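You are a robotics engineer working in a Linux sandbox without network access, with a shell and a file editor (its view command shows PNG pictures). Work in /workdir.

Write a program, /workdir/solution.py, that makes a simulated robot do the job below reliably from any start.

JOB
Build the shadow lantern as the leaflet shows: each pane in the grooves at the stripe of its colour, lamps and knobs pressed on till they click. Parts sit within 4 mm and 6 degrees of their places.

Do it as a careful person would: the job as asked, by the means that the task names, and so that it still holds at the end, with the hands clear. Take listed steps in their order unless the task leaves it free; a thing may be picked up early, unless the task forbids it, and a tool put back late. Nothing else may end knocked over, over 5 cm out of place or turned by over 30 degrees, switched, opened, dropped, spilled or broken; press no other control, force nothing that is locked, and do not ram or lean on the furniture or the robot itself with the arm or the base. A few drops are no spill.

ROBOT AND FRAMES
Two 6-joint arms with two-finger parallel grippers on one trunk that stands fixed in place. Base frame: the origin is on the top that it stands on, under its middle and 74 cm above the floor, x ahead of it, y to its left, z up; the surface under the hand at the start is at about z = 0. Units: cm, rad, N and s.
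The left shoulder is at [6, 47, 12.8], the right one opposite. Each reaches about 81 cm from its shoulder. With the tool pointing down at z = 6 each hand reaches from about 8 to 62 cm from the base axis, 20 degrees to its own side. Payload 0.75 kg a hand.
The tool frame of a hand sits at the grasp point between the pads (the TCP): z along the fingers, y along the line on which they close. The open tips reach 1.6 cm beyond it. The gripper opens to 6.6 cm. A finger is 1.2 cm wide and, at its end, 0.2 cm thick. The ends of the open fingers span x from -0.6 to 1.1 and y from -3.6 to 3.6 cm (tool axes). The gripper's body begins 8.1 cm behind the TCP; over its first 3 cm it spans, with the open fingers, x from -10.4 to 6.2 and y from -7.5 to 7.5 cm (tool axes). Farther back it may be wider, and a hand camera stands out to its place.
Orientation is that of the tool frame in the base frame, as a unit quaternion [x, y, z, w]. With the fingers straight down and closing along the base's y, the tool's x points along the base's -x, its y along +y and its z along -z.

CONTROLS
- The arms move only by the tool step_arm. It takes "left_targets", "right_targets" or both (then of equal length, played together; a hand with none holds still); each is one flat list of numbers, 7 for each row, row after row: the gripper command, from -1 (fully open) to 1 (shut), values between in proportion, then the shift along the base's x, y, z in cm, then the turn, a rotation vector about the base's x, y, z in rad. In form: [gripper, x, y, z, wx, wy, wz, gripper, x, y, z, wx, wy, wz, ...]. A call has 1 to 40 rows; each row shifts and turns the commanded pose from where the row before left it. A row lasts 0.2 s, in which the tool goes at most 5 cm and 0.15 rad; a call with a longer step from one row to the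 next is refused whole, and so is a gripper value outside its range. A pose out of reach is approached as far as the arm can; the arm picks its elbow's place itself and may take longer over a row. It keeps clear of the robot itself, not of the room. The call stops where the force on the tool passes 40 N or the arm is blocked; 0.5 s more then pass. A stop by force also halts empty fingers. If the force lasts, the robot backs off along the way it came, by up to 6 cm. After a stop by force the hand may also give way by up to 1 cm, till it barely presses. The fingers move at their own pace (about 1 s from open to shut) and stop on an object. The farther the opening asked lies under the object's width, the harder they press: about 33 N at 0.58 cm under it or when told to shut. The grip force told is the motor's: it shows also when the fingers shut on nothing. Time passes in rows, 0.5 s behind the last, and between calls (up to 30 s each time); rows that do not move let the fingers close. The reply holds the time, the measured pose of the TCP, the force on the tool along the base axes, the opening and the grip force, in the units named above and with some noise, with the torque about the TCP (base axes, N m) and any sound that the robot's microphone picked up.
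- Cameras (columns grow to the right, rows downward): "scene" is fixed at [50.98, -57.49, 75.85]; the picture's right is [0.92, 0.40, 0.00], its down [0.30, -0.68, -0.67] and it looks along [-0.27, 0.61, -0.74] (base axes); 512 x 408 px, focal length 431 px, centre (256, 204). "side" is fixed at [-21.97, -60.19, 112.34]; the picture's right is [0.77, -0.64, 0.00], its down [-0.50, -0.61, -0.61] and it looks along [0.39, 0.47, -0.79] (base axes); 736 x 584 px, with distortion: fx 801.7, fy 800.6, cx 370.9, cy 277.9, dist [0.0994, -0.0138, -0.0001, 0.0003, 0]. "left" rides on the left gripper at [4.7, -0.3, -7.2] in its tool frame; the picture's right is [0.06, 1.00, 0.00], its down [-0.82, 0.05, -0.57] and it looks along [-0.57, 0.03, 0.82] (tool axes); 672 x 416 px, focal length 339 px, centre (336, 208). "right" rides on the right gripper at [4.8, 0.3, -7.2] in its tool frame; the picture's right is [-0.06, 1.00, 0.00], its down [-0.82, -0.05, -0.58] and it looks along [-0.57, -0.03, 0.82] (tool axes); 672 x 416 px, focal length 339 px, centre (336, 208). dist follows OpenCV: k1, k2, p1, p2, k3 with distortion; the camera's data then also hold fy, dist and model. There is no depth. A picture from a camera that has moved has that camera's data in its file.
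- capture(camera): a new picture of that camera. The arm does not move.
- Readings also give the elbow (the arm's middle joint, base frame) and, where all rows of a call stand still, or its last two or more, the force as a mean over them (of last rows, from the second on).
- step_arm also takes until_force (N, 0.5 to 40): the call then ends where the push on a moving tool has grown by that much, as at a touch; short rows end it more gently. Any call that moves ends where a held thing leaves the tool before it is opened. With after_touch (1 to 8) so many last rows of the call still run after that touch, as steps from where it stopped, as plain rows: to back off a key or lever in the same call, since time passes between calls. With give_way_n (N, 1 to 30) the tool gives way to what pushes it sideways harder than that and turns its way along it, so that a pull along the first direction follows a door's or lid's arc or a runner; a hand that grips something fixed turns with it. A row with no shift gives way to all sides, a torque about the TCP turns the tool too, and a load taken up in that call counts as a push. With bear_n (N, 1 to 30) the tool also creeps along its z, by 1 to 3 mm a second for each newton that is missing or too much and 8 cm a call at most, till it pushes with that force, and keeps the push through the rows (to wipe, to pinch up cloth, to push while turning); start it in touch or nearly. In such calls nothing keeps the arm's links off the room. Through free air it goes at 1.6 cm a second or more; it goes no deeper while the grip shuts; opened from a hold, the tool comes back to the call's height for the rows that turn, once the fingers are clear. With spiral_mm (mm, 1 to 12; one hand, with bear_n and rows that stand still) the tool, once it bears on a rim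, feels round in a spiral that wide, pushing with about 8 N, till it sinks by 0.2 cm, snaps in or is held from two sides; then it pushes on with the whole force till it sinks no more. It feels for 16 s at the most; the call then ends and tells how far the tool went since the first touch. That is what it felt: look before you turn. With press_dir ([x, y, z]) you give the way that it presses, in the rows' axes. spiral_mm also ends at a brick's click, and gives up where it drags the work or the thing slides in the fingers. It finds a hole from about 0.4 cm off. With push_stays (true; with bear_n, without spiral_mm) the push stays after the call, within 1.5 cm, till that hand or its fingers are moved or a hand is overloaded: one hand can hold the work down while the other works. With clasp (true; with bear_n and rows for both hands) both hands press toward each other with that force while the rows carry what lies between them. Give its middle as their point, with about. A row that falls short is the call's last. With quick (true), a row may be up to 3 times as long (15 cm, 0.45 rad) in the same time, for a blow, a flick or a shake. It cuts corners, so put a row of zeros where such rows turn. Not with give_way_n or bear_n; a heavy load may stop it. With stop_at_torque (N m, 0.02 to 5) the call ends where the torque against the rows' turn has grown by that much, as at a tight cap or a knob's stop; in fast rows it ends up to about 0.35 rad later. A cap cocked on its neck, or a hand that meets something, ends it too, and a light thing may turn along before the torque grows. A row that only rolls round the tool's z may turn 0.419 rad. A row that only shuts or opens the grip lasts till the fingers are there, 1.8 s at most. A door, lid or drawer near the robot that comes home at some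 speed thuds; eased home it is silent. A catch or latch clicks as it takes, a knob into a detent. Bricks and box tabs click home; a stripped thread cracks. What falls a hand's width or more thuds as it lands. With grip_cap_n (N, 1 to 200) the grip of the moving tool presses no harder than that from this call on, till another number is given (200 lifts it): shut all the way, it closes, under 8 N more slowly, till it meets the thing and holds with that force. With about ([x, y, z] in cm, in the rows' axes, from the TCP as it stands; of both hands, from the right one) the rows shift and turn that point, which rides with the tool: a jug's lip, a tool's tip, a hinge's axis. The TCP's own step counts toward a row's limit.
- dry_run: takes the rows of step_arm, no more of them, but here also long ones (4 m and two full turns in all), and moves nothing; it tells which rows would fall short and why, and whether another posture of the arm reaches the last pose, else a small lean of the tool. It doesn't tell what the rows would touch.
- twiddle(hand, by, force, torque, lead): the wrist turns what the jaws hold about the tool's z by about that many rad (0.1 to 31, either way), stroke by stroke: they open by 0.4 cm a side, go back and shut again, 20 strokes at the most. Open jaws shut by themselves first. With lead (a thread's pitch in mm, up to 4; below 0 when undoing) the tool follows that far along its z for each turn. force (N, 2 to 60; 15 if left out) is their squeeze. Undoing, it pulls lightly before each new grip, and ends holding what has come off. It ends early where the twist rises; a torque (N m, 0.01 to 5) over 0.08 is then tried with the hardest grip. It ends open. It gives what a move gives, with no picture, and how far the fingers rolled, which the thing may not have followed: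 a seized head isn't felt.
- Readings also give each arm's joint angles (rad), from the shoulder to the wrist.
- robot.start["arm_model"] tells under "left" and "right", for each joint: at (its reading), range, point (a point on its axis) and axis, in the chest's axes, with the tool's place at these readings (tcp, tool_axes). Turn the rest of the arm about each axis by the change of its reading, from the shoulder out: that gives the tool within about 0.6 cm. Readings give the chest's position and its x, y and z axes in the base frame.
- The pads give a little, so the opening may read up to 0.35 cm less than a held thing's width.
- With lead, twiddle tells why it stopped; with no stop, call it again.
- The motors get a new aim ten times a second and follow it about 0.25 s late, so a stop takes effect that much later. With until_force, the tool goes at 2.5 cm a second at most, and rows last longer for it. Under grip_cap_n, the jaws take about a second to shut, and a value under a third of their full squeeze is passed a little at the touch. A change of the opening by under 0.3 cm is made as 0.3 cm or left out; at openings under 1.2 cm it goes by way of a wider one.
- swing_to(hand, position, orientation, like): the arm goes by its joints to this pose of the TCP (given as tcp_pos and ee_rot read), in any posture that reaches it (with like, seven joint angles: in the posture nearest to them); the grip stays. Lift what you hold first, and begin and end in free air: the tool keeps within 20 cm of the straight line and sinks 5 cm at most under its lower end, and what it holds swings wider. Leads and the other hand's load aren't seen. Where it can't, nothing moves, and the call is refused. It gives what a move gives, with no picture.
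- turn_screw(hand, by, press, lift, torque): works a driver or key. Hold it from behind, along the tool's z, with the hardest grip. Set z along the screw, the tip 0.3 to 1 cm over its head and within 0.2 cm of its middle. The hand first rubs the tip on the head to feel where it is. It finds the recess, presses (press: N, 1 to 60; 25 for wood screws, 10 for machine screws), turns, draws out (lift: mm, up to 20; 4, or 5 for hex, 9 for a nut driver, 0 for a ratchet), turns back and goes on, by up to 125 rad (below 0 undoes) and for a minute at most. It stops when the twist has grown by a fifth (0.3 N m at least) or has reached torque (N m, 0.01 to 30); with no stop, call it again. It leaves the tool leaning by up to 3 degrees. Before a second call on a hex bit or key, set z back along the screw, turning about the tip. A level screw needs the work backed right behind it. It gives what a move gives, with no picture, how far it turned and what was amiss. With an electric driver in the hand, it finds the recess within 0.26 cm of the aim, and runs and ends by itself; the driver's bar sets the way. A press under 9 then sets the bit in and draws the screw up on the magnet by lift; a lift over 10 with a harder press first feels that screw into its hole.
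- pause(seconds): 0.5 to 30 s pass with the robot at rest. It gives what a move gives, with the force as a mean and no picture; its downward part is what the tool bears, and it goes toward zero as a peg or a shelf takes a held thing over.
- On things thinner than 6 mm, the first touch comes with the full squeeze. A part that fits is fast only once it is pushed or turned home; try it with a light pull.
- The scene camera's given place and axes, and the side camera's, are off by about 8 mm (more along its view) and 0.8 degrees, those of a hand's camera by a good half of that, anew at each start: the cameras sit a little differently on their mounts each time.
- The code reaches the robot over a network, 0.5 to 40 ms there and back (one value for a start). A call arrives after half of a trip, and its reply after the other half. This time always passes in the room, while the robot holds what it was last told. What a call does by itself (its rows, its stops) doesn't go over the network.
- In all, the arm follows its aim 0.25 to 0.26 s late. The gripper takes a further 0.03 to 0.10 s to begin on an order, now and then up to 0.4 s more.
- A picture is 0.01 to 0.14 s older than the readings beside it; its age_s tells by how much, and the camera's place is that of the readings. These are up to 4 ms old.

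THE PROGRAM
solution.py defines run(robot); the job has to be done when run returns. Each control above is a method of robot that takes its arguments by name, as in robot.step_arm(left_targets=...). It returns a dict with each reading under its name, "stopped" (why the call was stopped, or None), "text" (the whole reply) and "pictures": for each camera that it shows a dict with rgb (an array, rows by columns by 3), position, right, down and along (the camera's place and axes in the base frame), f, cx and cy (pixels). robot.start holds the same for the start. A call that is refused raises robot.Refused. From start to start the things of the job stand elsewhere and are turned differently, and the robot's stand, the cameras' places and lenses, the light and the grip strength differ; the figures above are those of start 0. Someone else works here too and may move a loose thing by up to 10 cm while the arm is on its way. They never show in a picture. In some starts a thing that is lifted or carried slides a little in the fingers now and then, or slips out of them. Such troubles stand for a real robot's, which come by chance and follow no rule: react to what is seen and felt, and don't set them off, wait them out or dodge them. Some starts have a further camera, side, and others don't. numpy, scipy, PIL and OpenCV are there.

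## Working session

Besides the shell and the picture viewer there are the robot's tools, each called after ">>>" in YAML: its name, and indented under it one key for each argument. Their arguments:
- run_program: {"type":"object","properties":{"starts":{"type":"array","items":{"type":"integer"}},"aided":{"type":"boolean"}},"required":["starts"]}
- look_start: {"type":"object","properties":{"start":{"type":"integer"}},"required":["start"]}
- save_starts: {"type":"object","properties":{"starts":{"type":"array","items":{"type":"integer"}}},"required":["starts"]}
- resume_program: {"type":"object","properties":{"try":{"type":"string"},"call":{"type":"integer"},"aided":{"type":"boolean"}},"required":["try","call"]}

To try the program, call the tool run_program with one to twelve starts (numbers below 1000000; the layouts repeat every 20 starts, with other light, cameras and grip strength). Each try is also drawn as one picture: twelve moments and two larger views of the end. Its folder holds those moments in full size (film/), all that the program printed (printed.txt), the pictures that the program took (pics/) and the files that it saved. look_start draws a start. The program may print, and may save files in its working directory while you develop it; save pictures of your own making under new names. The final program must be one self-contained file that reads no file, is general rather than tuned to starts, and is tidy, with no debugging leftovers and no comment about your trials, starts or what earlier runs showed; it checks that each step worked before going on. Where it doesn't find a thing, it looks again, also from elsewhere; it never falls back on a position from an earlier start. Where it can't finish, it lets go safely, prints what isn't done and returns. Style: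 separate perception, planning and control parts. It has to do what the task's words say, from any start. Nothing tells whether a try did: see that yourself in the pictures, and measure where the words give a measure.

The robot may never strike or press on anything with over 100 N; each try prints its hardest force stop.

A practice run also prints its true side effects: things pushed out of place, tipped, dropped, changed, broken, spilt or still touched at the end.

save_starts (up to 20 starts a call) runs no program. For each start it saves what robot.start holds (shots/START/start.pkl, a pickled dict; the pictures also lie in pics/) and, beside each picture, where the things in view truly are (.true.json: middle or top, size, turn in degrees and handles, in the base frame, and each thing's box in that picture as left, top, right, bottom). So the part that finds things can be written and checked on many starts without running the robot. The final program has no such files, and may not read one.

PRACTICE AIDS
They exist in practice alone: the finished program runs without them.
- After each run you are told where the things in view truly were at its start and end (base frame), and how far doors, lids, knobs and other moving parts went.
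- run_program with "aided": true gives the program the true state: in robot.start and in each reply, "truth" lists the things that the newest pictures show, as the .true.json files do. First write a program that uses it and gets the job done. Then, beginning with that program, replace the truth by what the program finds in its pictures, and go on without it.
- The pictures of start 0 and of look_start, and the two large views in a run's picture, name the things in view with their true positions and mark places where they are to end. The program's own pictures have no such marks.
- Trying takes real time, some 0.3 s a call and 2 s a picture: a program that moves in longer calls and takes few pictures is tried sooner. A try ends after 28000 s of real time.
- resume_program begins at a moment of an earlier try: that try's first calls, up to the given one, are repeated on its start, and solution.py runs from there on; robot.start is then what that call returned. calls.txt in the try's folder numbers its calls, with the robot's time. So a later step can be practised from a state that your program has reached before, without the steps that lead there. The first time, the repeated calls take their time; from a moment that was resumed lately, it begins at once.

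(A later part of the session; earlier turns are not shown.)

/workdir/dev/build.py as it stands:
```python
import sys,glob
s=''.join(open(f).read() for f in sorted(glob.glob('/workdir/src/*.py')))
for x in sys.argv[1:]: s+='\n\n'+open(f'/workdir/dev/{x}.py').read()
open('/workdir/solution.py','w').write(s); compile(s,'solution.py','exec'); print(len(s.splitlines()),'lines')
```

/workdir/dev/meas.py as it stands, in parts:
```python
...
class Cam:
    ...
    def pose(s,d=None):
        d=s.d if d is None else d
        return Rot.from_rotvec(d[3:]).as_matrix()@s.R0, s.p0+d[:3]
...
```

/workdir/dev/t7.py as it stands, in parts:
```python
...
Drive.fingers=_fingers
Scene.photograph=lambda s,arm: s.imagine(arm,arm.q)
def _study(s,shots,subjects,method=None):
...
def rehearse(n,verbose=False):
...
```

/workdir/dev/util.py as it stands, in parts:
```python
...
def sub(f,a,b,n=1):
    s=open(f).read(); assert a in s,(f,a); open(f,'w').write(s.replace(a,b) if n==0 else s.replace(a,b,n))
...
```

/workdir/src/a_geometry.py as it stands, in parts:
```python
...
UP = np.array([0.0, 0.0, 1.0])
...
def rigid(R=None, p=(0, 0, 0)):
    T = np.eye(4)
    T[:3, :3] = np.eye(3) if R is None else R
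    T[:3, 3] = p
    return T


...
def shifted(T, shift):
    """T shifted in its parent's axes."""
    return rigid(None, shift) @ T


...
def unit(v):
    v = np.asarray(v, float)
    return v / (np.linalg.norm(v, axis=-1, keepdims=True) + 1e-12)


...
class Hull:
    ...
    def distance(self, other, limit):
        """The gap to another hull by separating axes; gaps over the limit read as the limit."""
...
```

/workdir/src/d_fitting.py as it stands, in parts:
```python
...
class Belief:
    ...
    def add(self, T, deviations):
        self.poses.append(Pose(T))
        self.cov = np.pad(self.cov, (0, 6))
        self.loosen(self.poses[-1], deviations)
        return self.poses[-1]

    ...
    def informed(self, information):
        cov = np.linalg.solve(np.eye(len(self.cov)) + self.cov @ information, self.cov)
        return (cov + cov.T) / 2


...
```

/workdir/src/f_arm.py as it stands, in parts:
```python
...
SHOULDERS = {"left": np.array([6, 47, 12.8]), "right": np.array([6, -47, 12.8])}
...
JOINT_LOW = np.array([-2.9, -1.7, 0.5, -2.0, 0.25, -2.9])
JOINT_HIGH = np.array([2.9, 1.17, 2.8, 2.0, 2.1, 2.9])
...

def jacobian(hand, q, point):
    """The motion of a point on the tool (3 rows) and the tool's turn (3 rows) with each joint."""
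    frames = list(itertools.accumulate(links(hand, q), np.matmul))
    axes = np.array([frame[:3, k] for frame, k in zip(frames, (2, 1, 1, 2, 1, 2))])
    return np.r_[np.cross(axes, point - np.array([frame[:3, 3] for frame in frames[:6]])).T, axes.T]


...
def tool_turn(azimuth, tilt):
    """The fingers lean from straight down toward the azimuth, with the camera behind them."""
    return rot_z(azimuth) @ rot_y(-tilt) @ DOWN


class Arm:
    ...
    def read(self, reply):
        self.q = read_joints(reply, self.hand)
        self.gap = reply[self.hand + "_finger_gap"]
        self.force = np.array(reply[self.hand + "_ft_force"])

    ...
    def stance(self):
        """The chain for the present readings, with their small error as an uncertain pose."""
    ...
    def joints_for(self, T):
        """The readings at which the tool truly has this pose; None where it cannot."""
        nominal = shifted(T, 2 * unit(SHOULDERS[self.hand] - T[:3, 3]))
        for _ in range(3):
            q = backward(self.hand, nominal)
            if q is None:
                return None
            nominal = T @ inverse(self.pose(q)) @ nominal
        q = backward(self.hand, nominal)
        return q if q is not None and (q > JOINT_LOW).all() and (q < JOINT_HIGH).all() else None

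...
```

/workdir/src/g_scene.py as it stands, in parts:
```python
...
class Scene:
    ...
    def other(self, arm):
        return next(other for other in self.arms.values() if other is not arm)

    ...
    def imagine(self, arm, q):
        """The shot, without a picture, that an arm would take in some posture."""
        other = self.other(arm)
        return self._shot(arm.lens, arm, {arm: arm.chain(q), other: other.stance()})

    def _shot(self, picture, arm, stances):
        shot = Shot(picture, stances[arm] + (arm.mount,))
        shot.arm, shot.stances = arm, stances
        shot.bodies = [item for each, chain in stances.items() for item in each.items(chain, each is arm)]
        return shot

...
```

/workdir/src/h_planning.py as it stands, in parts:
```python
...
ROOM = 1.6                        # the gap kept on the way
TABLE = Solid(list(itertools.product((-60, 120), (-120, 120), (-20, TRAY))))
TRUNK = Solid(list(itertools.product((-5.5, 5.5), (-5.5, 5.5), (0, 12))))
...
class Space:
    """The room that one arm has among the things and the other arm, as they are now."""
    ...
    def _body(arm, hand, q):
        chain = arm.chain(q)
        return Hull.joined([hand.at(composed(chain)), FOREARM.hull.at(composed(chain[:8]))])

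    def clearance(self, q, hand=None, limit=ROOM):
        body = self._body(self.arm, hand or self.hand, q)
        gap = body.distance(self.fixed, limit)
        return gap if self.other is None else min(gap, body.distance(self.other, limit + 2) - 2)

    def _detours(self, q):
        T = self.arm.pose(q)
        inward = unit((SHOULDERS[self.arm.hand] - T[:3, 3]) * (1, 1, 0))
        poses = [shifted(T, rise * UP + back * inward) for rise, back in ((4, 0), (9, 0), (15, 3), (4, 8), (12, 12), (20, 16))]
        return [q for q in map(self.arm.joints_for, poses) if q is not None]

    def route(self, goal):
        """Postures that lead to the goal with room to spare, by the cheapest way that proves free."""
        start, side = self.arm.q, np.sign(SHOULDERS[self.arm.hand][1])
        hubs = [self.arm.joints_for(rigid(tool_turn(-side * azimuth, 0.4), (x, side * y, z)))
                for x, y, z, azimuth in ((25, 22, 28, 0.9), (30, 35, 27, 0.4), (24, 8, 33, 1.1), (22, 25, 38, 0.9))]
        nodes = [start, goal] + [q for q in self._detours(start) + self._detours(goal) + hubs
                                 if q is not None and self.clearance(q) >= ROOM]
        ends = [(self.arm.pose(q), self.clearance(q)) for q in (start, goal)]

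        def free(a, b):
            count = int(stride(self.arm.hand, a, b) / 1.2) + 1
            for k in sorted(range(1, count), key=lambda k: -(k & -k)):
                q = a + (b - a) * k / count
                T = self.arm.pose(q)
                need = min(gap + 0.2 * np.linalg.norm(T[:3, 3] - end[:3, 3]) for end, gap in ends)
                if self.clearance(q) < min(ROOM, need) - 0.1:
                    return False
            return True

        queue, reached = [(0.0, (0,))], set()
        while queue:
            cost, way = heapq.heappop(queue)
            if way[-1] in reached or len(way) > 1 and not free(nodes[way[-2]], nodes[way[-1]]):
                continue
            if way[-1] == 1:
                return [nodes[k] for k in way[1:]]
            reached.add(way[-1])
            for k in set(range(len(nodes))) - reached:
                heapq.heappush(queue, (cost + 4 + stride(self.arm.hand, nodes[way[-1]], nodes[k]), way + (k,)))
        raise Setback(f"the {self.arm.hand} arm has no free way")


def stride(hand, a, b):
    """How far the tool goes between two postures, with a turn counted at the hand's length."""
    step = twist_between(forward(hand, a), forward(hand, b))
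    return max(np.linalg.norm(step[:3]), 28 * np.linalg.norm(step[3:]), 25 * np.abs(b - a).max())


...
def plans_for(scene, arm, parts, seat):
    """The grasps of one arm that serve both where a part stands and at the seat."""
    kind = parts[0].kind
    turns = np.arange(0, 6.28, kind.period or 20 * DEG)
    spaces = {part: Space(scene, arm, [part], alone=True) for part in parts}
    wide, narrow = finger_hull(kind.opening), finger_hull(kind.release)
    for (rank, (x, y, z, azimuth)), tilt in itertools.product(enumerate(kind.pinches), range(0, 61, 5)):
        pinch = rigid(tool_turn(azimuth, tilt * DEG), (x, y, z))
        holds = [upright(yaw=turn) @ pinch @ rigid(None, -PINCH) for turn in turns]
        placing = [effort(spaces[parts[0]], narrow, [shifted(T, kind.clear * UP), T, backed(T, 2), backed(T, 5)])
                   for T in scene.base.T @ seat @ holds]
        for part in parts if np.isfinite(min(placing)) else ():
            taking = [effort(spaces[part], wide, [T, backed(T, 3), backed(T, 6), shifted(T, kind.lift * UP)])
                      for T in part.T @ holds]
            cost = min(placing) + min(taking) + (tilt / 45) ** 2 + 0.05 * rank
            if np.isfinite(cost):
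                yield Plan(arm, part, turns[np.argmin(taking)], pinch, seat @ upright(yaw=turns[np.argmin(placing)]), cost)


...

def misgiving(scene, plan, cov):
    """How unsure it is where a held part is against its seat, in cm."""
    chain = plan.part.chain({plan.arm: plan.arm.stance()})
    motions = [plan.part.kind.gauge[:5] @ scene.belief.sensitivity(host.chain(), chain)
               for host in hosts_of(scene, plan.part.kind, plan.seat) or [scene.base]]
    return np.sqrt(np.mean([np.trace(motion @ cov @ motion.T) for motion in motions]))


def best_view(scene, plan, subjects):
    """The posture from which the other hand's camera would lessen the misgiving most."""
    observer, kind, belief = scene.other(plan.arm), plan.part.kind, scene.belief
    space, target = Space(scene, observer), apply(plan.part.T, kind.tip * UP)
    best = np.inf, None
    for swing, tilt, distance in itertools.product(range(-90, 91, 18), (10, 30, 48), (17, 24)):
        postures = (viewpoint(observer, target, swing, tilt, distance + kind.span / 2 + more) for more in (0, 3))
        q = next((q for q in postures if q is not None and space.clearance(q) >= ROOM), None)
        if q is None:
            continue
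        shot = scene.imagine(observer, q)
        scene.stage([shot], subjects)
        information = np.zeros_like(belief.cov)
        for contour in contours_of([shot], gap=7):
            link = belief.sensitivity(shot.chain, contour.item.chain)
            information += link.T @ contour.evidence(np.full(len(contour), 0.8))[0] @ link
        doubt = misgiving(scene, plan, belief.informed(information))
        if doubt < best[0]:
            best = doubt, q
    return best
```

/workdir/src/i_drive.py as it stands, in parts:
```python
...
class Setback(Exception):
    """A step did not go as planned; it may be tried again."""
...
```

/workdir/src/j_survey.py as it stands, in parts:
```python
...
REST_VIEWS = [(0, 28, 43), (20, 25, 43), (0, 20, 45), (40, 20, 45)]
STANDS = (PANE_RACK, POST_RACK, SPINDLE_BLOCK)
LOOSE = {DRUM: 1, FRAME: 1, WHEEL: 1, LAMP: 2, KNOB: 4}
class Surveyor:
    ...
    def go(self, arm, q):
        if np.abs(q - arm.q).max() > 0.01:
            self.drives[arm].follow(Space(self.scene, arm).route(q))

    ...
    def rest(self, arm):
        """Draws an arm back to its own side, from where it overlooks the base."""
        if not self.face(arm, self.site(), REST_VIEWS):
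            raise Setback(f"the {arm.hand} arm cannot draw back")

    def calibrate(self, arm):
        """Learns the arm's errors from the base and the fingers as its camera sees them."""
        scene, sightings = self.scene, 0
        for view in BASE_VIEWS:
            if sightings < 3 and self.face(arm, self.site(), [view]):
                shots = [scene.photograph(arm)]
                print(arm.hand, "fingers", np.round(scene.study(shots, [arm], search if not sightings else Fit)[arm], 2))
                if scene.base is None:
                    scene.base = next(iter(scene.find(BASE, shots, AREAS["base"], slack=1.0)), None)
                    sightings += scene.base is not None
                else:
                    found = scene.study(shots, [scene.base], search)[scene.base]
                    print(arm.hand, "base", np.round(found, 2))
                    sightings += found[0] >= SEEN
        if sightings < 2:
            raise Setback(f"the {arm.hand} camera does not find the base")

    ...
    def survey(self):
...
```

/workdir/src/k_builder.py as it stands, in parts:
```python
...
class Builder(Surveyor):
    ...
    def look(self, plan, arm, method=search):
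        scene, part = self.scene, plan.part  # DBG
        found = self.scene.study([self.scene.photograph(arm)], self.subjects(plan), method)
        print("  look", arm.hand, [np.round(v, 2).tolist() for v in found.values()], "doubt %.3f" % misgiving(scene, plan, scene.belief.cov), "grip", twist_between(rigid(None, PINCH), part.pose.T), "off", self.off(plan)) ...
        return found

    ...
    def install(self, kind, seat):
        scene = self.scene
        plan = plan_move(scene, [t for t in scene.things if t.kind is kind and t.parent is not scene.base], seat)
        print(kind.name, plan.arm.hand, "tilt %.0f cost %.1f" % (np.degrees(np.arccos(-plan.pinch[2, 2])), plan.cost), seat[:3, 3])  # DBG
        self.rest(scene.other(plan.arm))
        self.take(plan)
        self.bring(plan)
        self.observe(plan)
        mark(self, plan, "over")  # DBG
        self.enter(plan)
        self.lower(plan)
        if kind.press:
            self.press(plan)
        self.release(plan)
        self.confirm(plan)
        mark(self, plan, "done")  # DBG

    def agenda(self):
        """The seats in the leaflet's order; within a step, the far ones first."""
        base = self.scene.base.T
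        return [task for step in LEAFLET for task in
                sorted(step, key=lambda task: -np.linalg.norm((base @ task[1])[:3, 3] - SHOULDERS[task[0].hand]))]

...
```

```bash
cd /workdir && python3 - <<'EOF'
import sys; sys.path.insert(0,'dev')
from util import sub
sub('src/h_planning.py','''def misgiving(scene, plan, cov):
    """How unsure it is where a held part is against its seat, in cm."""
    chain = plan.part.chain({plan.arm: plan.arm.stance()})
''','''def misgiving(scene, plan, information=None):
    """How unsure it is where a held part is against its seat, in cm, now or after some new information."""
    chain = plan.part.chain({plan.arm: plan.arm.stance()})
    cov = scene.belief.cov if information is None else scene.belief.informed(information)
''')
sub('src/h_planning.py','misgiving(scene, plan, belief.informed(information))','misgiving(scene, plan, information)')
sub('src/k_builder.py','misgiving(scene, plan, scene.belief.cov)','misgiving(scene, plan)',0)
sub('dev/t7.py','s.imagine(arm,arm.q)','s._shot(arm.lens,arm,{e:e.stance() for e in s.arms.values()})')
EOF
export OMP_NUM_THREADS=1 OPENBLAS_NUM_THREADS=1; (python3 dev/t7.py 0 1 > /tmp/a.txt 2>&1 & python3 dev/t7.py 2 3 > /tmp/b.txt 2>&1; wait); cat /tmp/a.txt /tmp/b.txt | cut -c1-900
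```

```text
0 [31.1 -4.4] 171 [lamp: the left arm has no free way @['observe', 'go']] la2:.03 sp2:.02 dr2:.11 va3:.05 [post: the left arm has no free way @['bring', 'go']] po3:.02 po2:.03 po2:.02 re3:.06 ye3:.06 ye3:.06 re3:.07 to3:.10 [knob: the right arm has no free way @['bring', 'go']] kn2:.04 kn2:.04 kn2:.05 29
1 [19.8 -4.7] -4 la2:.03 la2:.03 sp2:.02 dr2:.11 va3:.05 po3:.02 po3:.02 po2:.02 po2:.03 [red pane: the left arm has no free way @['observe', 'go']] ye3:.05 ye3:.06 re3:.07 to3:.10 kn2:.04 kn2:.04 kn2:.05 kn2:.05 33
2 [25.2 -3.9] -95 la2:.03 la2:.03 sp2:.02 dr2:.11 va3:.06 po3:.02 po3:.02 po2:.02 po2:.03 ye4:.04 [red pane: the left arm has no free way @['observe', 'go']] re3:.05 ye3:.07 to3:.10 kn2:.04 kn2:.04 kn2:.05 kn2:.05 34
3 [36.1 -0.7] 0 la2:.03 la2:.03 sp2:.02 dr2:.11 va3:.05 po4:.02 po3:.02 po2:.02 po2:.02 re3:.07 ye3:.06 ye3:.06 re3:.08 to3:.10 kn2:.04 kn2:.04 kn2:.04 kn2:.05 29
```

```bash
cd /workdir && cat > dev/p2.py <<'EOF'
exec(open('dev/t7.py').read().split("if __name__=='__main__':\n    for n in")[0])
orig=Space.route
def route(s,goal):
    try: return orig(s,goal)
    except Setback:
        def info(q):
            b=s._body(s.arm,s.hand,q); return q.round(2),s.arm.pose(q)[:3,3].round(1),'fixed %.2f other %.2f'%(b.distance(s.fixed,9),b.distance(s.other,9))
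        for name,q in (('start',s.arm.q),('goal',goal)):
            print(name,*info(q),file=sys.stderr)
            for d in s._detours(q): print('    ',*info(d),file=sys.stderr)
        raise
Space.route=route
for n in map(int,sys.argv[1:]): rehearse(n)
EOF
export OMP_NUM_THREADS=1 OPENBLAS_NUM_THREADS=1; (python3 dev/p2.py 0 > /tmp/a.txt 2>&1 & python3 dev/p2.py 1 > /tmp/b.txt 2>&1; wait); cat /tmp/a.txt /tmp/b.txt | cut -c1-110
```

```text
start [-1.1  -0.45  2.   -0.01  1.1   0.01] [20.2 18.6 25.4] fixed 9.00 other 9.00
     [-1.1  -0.44  1.85 -0.01  1.23  0.01] [20.2 18.6 29.4] fixed 9.00 other 9.00
     [-1.1  -0.4   1.65 -0.01  1.4   0.01] [20.2 18.6 34.4] fixed 9.00 other 9.00
     [-1.1  -0.41  1.44 -0.01  1.62  0.01] [18.9 21.3 40.4] fixed 9.00 other 9.00
     [-1.1  -0.7   2.02 -0.01  1.33  0.02] [16.6 25.7 29.4] fixed 9.00 other 9.00
     [-1.1  -0.71  1.73 -0.01  1.63  0.01] [14.8 29.3 37.4] fixed 9.00 other 9.00
     [-1.09 -0.64  1.36 -0.01  1.94  0.02] [13.1 32.9 45.4] fixed 9.00 other 9.00
goal [-1.53  0.53  1.46  0.92  1.16 -1.77] [22.7 -2.9 10.3] fixed 3.51 other 3.98
     [-1.53  0.48  1.4   0.89  1.23 -1.68] [22.7 -2.9 14.3] fixed 4.76 other 2.24
     [-1.53  0.44  1.29  0.85  1.32 -1.56] [22.7 -2.9 19.3] fixed 6.31 other 2.13
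     [-1.55  0.31  1.29  0.83  1.42 -1.48] [21.7 -0.  25.3] fixed 7.28 other 5.73
     [-1.58  0.24  1.77  0.92  1.18 -1.83] [20.1  4.7 14.3] fixed 2.34 other 5.35
     [-1.62  0.04  1.76  0.86  1.34 -1.68] [18.9  8.5 22.3] fixed 5.65 other 9.00
     [-1.67 -0.11  1.67  0.84  1.54 -1.52] [17.6 12.3 30.3] fixed 9.00 other 9.00
start [-0.79 -0.11  2.02  0.57  0.86 -1.09] [39.2 25.  16.8] fixed 3.25 other 9.00
     [-0.79 -0.14  1.92  0.52  0.97 -1.  ] [39.2 25.  20.8] fixed 3.25 other 9.00
     [-0.79 -0.16  1.77  0.47  1.12 -0.91] [39.2 25.  25.8] fixed 3.25 other 9.00
     [-0.81 -0.25  1.66  0.45  1.31 -0.84] [36.7 26.7 31.8] fixed 6.75 other 9.00
     [-0.86 -0.4   2.16  0.53  1.03 -1.06] [32.5 29.4 20.8] fixed 7.50 other 9.00
     [-0.92 -0.54  1.99  0.49  1.32 -0.95] [29.2 31.6 28.8] fixed 9.00 other 9.00
     [-1.   -0.59  1.75  0.5   1.62 -0.88] [25.9 33.8 36.8] fixed 9.00 other 9.00
goal [-0.97  0.77  0.71 -0.43  1.22  0.81] [35.2 -9.7 16.6] fixed 1.48 other 9.00
     [-0.95  0.4   1.21 -0.46  1.11  0.9 ] [31.6 -2.6 20.6] fixed -2.23 other 9.00
     [-0.94  0.26  1.15 -0.44  1.3   0.82] [29.7  0.9 28.6] fixed 2.95 other 9.00
     [-0.92  0.19  0.97 -0.43  1.53  0.73] [27.9  4.5 36.6] fixed 9.00 other 9.00
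start [ 1.39  0.88  0.88  0.01  0.68 -0.01] [18.4 21.1  6.2] fixed 3.33 other 0.67
     [ 1.39  0.85  0.8   0.01  0.79 -0.01] [18.4 21.1 10.2] fixed 5.83 other -2.34
     [ 1.39  0.85  0.63  0.01  0.96 -0.01] [18.4 21.1 15.2] fixed 9.00 other -3.88
     [ 1.39  0.69  0.73  0.01  1.02 -0.01] [17.9 18.2 21.2] fixed 9.00 other -2.42
     [ 1.39  0.53  1.39  0.01  0.53 -0.01] [17.  13.3 10.2] fixed 3.19 other 1.88
     [ 1.39  0.32  1.45  0.01  0.67 -0.01] [16.3  9.3 18.2] fixed 7.22 other 4.56
     [ 1.39  0.15  1.42  0.01  0.87 -0.01] [15.6  5.4 26.2] fixed 8.99 other 6.21
goal [ 0.91 -0.03  1.88 -0.02  0.59  0.03] [ 34.9 -10.3  19.2] fixed 1.43 other 9.00
     [ 0.91 -0.06  1.78 -0.02  0.72  0.03] [ 34.9 -10.3  23.2] fixed 5.43 other 9.00
     [ 0.91 -0.07  1.63 -0.01  0.89  0.02] [ 34.9 -10.3  28.2] fixed 9.00 other 9.00
     [ 0.91 -0.15  1.51 -0.01  1.08  0.02] [ 33.1 -12.7  34.2] fixed 9.00 other 9.00
     [ 0.91 -0.32  2.04 -0.02  0.72  0.03] [ 30.  -16.6  23.2] fixed 8.00 other 9.00
     [ 0.91 -0.45  1.89 -0.02  1.01  0.02] [ 27.5 -19.7  31.2] fixed 9.00 other 9.00
     [ 0.91 -0.51  1.64 -0.01  1.31  0.02] [ 25.  -22.9  39.2] fixed 9.00 other 9.00
0 [31.1 -4.4] 171 [lamp: the left arm has no free way @['observe', 'go']] la2:.03 sp2:.02 dr2:.11 va3:.05 [pos
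start [-1.72 -0.45  2.26  0.77  0.82 -1.15] [11.2 13.5 22. ] fixed 9.00 other 5.90
     [-1.72 -0.47  2.14  0.69  0.93 -1.03] [11.2 13.5 26. ] fixed 9.00 other 7.72
     [-1.72 -0.47  1.97  0.63  1.06 -0.91] [11.2 13.5 31. ] fixed 9.00 other 5.42
     [-1.77 -0.53  1.81  0.6   1.27 -0.81] [10.7 16.5 37. ] fixed 9.00 other 7.06
     [-1.89 -0.74  2.3   0.72  1.12 -1.1 ] [10.  21.4 26. ] fixed 9.00 other 9.00
     [-2.07 -0.81  2.06  0.73  1.47 -1.02] [ 9.4 25.4 34. ] fixed 9.00 other 9.00
     [-2.38 -0.78  1.75  0.87  1.86 -1.01] [ 8.7 29.3 42. ] fixed 9.00 other 9.00
goal [-0.82  0.76  0.73 -0.81  1.96  1.83] [29.3  2.7 19.6] fixed 4.61 other 3.80
     [-0.77  0.4   1.21 -0.76  1.91  1.95] [25.6  9.8 23.6] fixed 9.00 other 4.82
     [-0.74  0.27  1.14 -0.82  2.07  1.82] [23.7 13.3 31.6] fixed 9.00 other 4.57
1 [19.8 -4.7] -4 la2:.03 la2:.03 sp2:.02 dr2:.11 va3:.05 po3:.02 po3:.02 po2:.02 po2:.03 [red pane: the left a
```

```bash
cd /workdir && python3 - <<'EOF'
import sys; sys.path.insert(0,'dev')
from util import sub
s=open('src/h_planning.py').read()
a=s.index('    def _detours'); b=s.index('def stride')
s=s[:a]+'''    def _detours(self, q):
        T = self.arm.pose(q)
        inward = unit((SHOULDERS[self.arm.hand] - T[:3, 3]) * (1, 1, 0))
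        steps = ((4, 0), (9, 0), (15, 3), (4, 8), (12, 12), (20, 16))
        return [self.arm.joints_for(shifted(T, rise * UP + back * inward)) for rise, back in steps]

    def _waypoints(self, start, goal):
        """Batches of postures to pass through: first drawn back from both ends, then ever more scattered."""
        side, chance = np.sign(SHOULDERS[self.arm.hand][1]), np.random.default_rng(0)
        hubs = [rigid(tool_turn(-side * azimuth, 0.4), (x, side * y, z)) for x, y, z, azimuth in HUBS]
        yield self._detours(start) + self._detours(goal) + [self.arm.joints_for(T) for T in hubs]
        for scale in (0.08, 0.15, 0.25):
            yield [end + scale * chance.normal((0, -1, 0, 0, 0, 0)) for end in (start, goal) for _ in range(16)]

    def route(self, goal):
        """Postures that lead to the goal with room to spare, by the cheapest way that proves free."""
        nodes = [self.arm.q, goal]
        ends = [(self.arm.pose(q)[:3, 3], self.clearance(q)) for q in nodes]

        def roomy(q):
            tool = self.arm.pose(q)[:3, 3]
            return self.clearance(q) > min(ROOM, *(gap + 0.2 * np.linalg.norm(tool - end) for end, gap in ends)) - 0.1

        @lru_cache(None)
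        def length(i, j):
            return stride(self.arm.hand, nodes[i], nodes[j])

        @lru_cache(None)
        def free(i, j):
            count = int(length(i, j) / 1.2) + 1
            coarse_first = sorted(range(1, count), key=lambda k: -(k & -k))
            return all(roomy(nodes[i] + (nodes[j] - nodes[i]) * k / count) for k in coarse_first)

        for batch in self._waypoints(*nodes):
            nodes += [q for q in batch if q is not None and within_range(q) and roomy(q)]
            queue, reached = [(0.0, 0.0, (0,))], set()
            while queue:
                _, cost, way = heapq.heappop(queue)
                if way[-1] in reached or len(way) > 1 and not free(*way[-2:]):
                    continue
                if way[-1] == 1:
                    return [nodes[k] for k in way[1:]]
                reached.add(way[-1])
                for k in set(range(len(nodes))) - reached:
                    further = cost + 4 + length(way[-1], k)
                    heapq.heappush(queue, (further + length(k, 1), further, way + (k,)))
        raise Setback(f"the {self.arm.hand} arm has no free way")


'''+s[b:]
s=s.replace("TABLE = Solid","HUBS = ((25, 22, 28, 0.9), (30, 35, 27, 0.4), (24, 8, 33, 1.1), (22, 25, 38, 0.9))  # x, y, z, azimuth, left arm\nTABLE = Solid",1)
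s=s.replace("(tilt / 45) ** 2 + 0.05 * rank","(tilt / 45) ** 2 + 0.05 * rank + 0.7 * (arm.hand != kind.hand)")
open('src/h_planning.py','w').write(s)
sub('src/f_arm.py','''def jacobian(''','''def within_range(q):
    return (q > JOINT_LOW).all() and (q < JOINT_HIGH).all()


def jacobian(''')
sub('src/f_arm.py','q is not None and (q > JOINT_LOW).all() and (q < JOINT_HIGH).all() else','q is not None and within_range(q) else')
sub('src/j_survey.py','''    def calibrate(''','''    def park(self, arm):
        """Draws an arm so far out that the other one can work on its side."""
        self.go(arm, PARKED * (np.sign(-SHOULDERS[arm.hand][1]), 1, 1, 1, 1, 1))

    def calibrate(''')
sub('src/j_survey.py','STANDS = (','PARKED = np.array([0.3, -0.7, 2.0, 0, 1.3, 0])\nSTANDS = (')
sub('src/k_builder.py','''        self.rest(scene.other(plan.arm))
''','''        (self.rest if plan.arm.hand == kind.hand else self.park)(scene.other(plan.arm))
''')
EOF
export OMP_NUM_THREADS=1 OPENBLAS_NUM_THREADS=1; (python3 dev/t7.py 0 1 2 3 4 5 6 7 8 9 > /tmp/a.txt 2>&1 & python3 dev/t7.py 10 11 12 13 14 15 16 17 18 19 > /tmp/b.txt 2>&1; wait); cat /tmp/a.txt /tmp/b.txt | sed -E 's/ [a-z]{2}[0-9]:\.0[0-9]//g' | cut -c1-400
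```

```text
0 [31.1 -4.4] 171 dr2:.11 to3:.10 38
1 [19.8 -4.7] -4 dr2:.11 to3:.10 45
2 [25.2 -3.9] -95 dr2:.11 to3:.10 44
3 [36.1 -0.7] 0 dr2:.11 to3:.10 34
4 [19.1 -6.3] -92 dr2:.11 to3:.10 40
5 [20.4 -4.9] -89 dr2:.11 to3:.10 43
6 [30.9 -5.6] -178 dr2:.11 to3:.10 37
7 [25.9 -4.1] -85 dr2:.11 to3:.10 37
8 [30.6  0.2] -8 dr2:.11 to3:.10 37
9 [24.5 -5. ] -8 dr2:.11 to3:.10 37
10 [27.  -5.2] -96 dr2:.11 to3:.10 40
11 [22.1 -0.6] -98 dr2:.11 to3:.10 44
12 [28.1 -4.3] -102 dr2:.11 to3:.10 41
13 [21.  -5.6] -80 dr2:.11 to3:.10 42
14 [25.2 -1.2] -90 dr2:.11 to3:.10 39
15 [19.3 -4.7] -96 dr2:.11 to3:.10 43
16 [22.3 -0.4] -18 dr2:.11 to3:.10 41
17 [16.1  0.5] -83 dr2:.11 to3:.10 40
18 [22.9 -5.7] -95 dr2:.11 to3:.10 39
19 [31.  -0.2] 94 dr2:.11 to3:.10 35
```

```bash
cd /workdir && cat > dev/x_exp.py <<'EOF'
@experiment
def run(robot):
    job=Builder(robot); job.survey()
    for kind,seat in job.agenda(): job.install(kind,seat)
EOF
python3 dev/build.py harness x_exp
```

```text
1767 lines
```

>>> run_program:
  starts: [0,1,2,3]
  aided: true

```text
start 0: the program ran to its end; ended at 505 s after 216 calls; force stops 0; side effects: none; picture: runs/024_start0/film.png
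truly, at the start (base frame, cm): lantern base middle [31.1, -4.4, 1.9], turned 171.0 degrees; bamboo spindle middle [37.0, -34.5, 7.2], turned -90.0 degrees; picture drum middle [28.0, -34.5, 3.9], turned -90.0 degrees; vane wheel middle [19.0, -33.5, 1.7], turned -90.0 degrees; lantern post middle [39.5, 25.0, 8.2], turned -90.0 degrees; lantern post middle [39.5, 20.0, 8.2], turned -90.0 degrees; lantern post middle [39.5, 15.0, 8.2], turned -90.0 degrees; lantern post middle [39.5, 10.0, 8.2], turned -90.0 degrees; red lantern pane middle [24.9, -23.0, 6.1], turned -90.0 degrees; yellow lantern pane middle [29.9, -23.0, 6.1], turned -90.0 degrees; red lantern pane middle [34.9, -23.0, 6.1], turned -90.0 degrees; yellow lantern pane middle [39.9, -23.0, 6.1], turned -90.0 degrees; lantern top frame middle [24.5, 12.8, 1.6], turned -90.0 degrees; little lamp middle [18.0, -19.0, 1.8], turned -90.0 degrees; little lamp middle [18.0, -23.5, 1.8], turned -90.0 degrees; gold knob middle [18.5, 26.0, 1.7], turned -90.0 degrees
truly, at the end (base frame, cm): lantern base middle [31.0, -4.5, 1.9], turned 171.0 degrees; bamboo spindle middle [31.1, -4.5, 7.1], turned -37.0 degrees; picture drum middle [31.1, -4.5, 8.5], turned -58.0 degrees; vane wheel middle [31.0, -4.4, 12.5], turned 7.0 degrees; lantern post middle [34.9, -13.1, 3.5], turned 170.0 degrees; lantern post middle [39.5, 20.0, 8.2], turned -90.0 degrees; lantern post middle [39.5, 15.0, 8.2], turned -90.0 degrees; lantern post middle [39.5, 10.0, 8.2], turned -90.0 degrees; red lantern pane middle [25.0, -23.1, 6.1], turned -90.0 degrees; yellow lantern pane middle [30.0, -23.0, 6.1], turned -90.0 degrees; red lantern pane middle [35.1, -23.0, 6.1], turned -90.0 degrees; yellow lantern pane middle [40.1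, -23.0, 6.1], turned -90.0 degrees; lantern top frame middle [24.5, 12.8, 1.6], turned -90.0 degrees; little lamp middle [29.3, -4.2, 4.2], turned -79.0 degrees; little lamp middle [32.8, -4.8, 4.2], turned -58.0 degrees; gold knob middle [18.5, 26.0, 1.7], turned -90.0 degrees
time 664.6785938739777

start 1: the program ran to its end; ended at 332 s after 130 calls; force stops 0; side effects: lan drum is still touched; picture: runs/024_start1/film.png
truly, at the start (base frame, cm): lantern base middle [19.8, -4.7, 1.9], turned -4.0 degrees; bamboo spindle middle [37.0, -34.5, 7.2], turned -90.0 degrees; picture drum middle [28.0, -34.5, 3.9], turned -90.0 degrees; vane wheel middle [19.0, -33.5, 1.7], turned -90.0 degrees; lantern post middle [39.5, 25.0, 8.2], turned -90.0 degrees; lantern post middle [39.5, 20.0, 8.2], turned -90.0 degrees; lantern post middle [39.5, 15.0, 8.2], turned -90.0 degrees; lantern post middle [39.5, 10.0, 8.2], turned -90.0 degrees; red lantern pane middle [24.9, -23.0, 6.1], turned -90.0 degrees; yellow lantern pane middle [29.9, -23.0, 6.1], turned -90.0 degrees; red lantern pane middle [34.9, -23.0, 6.1], turned -90.0 degrees; yellow lantern pane middle [39.9, -23.0, 6.1], turned -90.0 degrees; lantern top frame middle [24.5, 12.8, 1.6], turned -90.0 degrees; little lamp middle [18.0, -19.0, 1.8], turned -90.0 degrees; little lamp middle [18.0, -23.5, 1.8], turned -90.0 degrees; gold knob middle [18.5, 26.0, 1.7], turned -90.0 degrees
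truly, at the end (base frame, cm): lantern base middle [19.8, -4.9, 1.9], turned -4.0 degrees; bamboo spindle middle [19.7, -4.9, 7.1], turned -33.0 degrees; picture drum middle [20.0, -4.2, 11.2], turned -51.0 degrees; vane wheel middle [19.1, -33.6, 1.7], turned -90.0 degrees; lantern post middle [39.5, 25.0, 8.2], turned -90.0 degrees; lantern post middle [39.5, 20.0, 8.2], turned -90.0 degrees; lantern post middle [39.5, 15.0, 8.2], turned -90.0 degrees; lantern post middle [39.5, 10.0, 8.2], turned -90.0 degrees; red lantern pane middle [25.1, -23.1, 6.1], turned -90.0 degrees; yellow lantern pane middle [30.1, -23.1, 6.1], turned -90.0 degrees; red lantern pane middle [35.1, -23.1, 6.1], turned -90.0 degrees; yellow lantern pane middle [40.1, -23.0, 6.1], turned -90.0 degrees; lantern top frame middle [24.5, 12.8, 1.6], turned -90.0 degrees; little lamp middle [18.0, -4.8, 4.2], turned -73.0 degrees; little lamp middle [21.5, -5.0, 4.2], turned -53.0 degrees; gold knob middle [18.5, 26.0, 1.7], turned -90.0 degrees
time 464.8643596172333

start 2: the program ran to its end; ended at 401 s after 174 calls; force stops 0; side effects: lan spindle is still touched; picture: runs/024_start2/film.png
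truly, at the start (base frame, cm): lantern base middle [25.2, -3.9, 1.9], turned -95.0 degrees; bamboo spindle middle [37.0, -34.5, 7.2], turned -90.0 degrees; picture drum middle [28.0, -34.5, 3.9], turned -90.0 degrees; vane wheel middle [19.0, -33.5, 1.7], turned -90.0 degrees; lantern post middle [39.5, 25.0, 8.2], turned -90.0 degrees; lantern post middle [39.5, 20.0, 8.2], turned -90.0 degrees; lantern post middle [39.5, 15.0, 8.2], turned -90.0 degrees; lantern post middle [39.5, 10.0, 8.2], turned -90.0 degrees; red lantern pane middle [24.9, -23.0, 6.1], turned -90.0 degrees; yellow lantern pane middle [29.9, -23.0, 6.1], turned -90.0 degrees; red lantern pane middle [34.9, -23.0, 6.1], turned -90.0 degrees; yellow lantern pane middle [39.9, -23.0, 6.1], turned -90.0 degrees; lantern top frame middle [24.5, 12.8, 1.6], turned -90.0 degrees; little lamp middle [18.0, -19.0, 1.8], turned -90.0 degrees; little lamp middle [18.0, -23.5, 1.8], turned -90.0 degrees; gold knob middle [18.5, 26.0, 1.7], turned -90.0 degrees
truly, at the end (base frame, cm): lantern base middle [25.2, -4.0, 1.9], turned -95.0 degrees; bamboo spindle middle [25.5, -3.8, 8.8], turned -40.0 degrees; picture drum middle [28.0, -34.4, 3.9], turned -90.0 degrees; vane wheel middle [19.0, -33.3, 1.7], turned -90.0 degrees; lantern post middle [39.5, 25.0, 8.2], turned -90.0 degrees; lantern post middle [39.5, 20.0, 8.2], turned -90.0 degrees; lantern post middle [39.5, 15.0, 8.2], turned -90.0 degrees; lantern post middle [39.5, 10.0, 8.2], turned -90.0 degrees; red lantern pane middle [25.0, -22.9, 6.1], turned -90.0 degrees; yellow lantern pane middle [30.0, -22.9, 6.1], turned -90.0 degrees; red lantern pane middle [35.0, -22.9, 6.1], turned -90.0 degrees; yellow lantern pane middle [40.0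, -23.0, 6.1], turned -90.0 degrees; lantern top frame middle [24.5, 12.8, 1.6], turned -90.0 degrees; little lamp middle [25.0, -5.7, 4.2], turned -44.0 degrees; little lamp middle [25.4, -2.2, 4.2], turned -44.0 degrees; gold knob middle [18.5, 26.0, 1.7], turned -90.0 degrees
time 583.3229937553406

start 3: the program ran to its end; ended at 351 s after 140 calls; force stops 0; side effects: lan spindle is still touched; picture: runs/024_start3/film.png
truly, at the start (base frame, cm): lantern base middle [36.1, -0.7, 1.9], turned 0.0 degrees; bamboo spindle middle [41.7, -31.2, 7.2], turned -91.0 degrees; picture drum middle [32.7, -31.1, 3.9], turned -91.0 degrees; vane wheel middle [23.7, -30.0, 1.7], turned -91.0 degrees; lantern post middle [44.5, 30.0, 8.2], turned -90.0 degrees; lantern post middle [44.5, 25.0, 8.2], turned -90.0 degrees; lantern post middle [44.5, 20.0, 8.2], turned -90.0 degrees; lantern post middle [44.5, 15.0, 8.2], turned -90.0 degrees; red lantern pane middle [29.8, -19.6, 6.1], turned -91.0 degrees; yellow lantern pane middle [34.8, -19.6, 6.1], turned -91.0 degrees; red lantern pane middle [39.8, -19.7, 6.1], turned -91.0 degrees; yellow lantern pane middle [44.8, -19.7, 6.1], turned -91.0 degrees; lantern top frame middle [29.5, 17.8, 1.6], turned -90.0 degrees; little lamp middle [22.9, -15.5, 1.8], turned -91.0 degrees; little lamp middle [22.9, -20.0, 1.8], turned -91.0 degrees; gold knob middle [23.5, 31.0, 1.7], turned -90.0 degrees
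truly, at the end (base frame, cm): lantern base middle [36.1, -0.7, 1.9], turned 0.0 degrees; bamboo spindle middle [36.1, -0.8, 8.5], turned -43.0 degrees; picture drum middle [32.8, -31.1, 3.9], turned -91.0 degrees; vane wheel middle [23.8, -30.0, 1.7], turned -91.0 degrees; lantern post middle [44.5, 30.0, 8.2], turned -90.0 degrees; lantern post middle [44.5, 25.0, 8.2], turned -90.0 degrees; lantern post middle [44.5, 20.0, 8.2], turned -90.0 degrees; lantern post middle [44.5, 15.0, 8.2], turned -90.0 degrees; red lantern pane middle [30.0, -19.6, 6.1], turned -91.0 degrees; yellow lantern pane middle [35.0, -19.6, 6.1], turned -91.0 degrees; red lantern pane middle [40.0, -19.7, 6.1], turned -91.0 degrees; yellow lantern pane middle [45.0, -19.7, 6.1], turned -91.0 degrees; lantern top frame middle [29.5, 17.8, 1.6], turned -90.0 degrees; little lamp middle [34.3, -0.7, 4.2], turned -70.0 degrees; little lamp middle [37.8, -0.7, 4.2], turned -50.0 degrees; gold knob middle [23.5, 31.0, 1.7], turned -90.0 degrees
time 493.0923731327057
```

```bash
cd /workdir; for d in runs/024_*; do echo $d; grep -c "== done" $d/out.txt; tail -1 $d/out.txt | cut -c1-200; done
```

```text
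runs/024_start0
5

runs/024_start1
3

runs/024_start2
2

runs/024_start3
2
```

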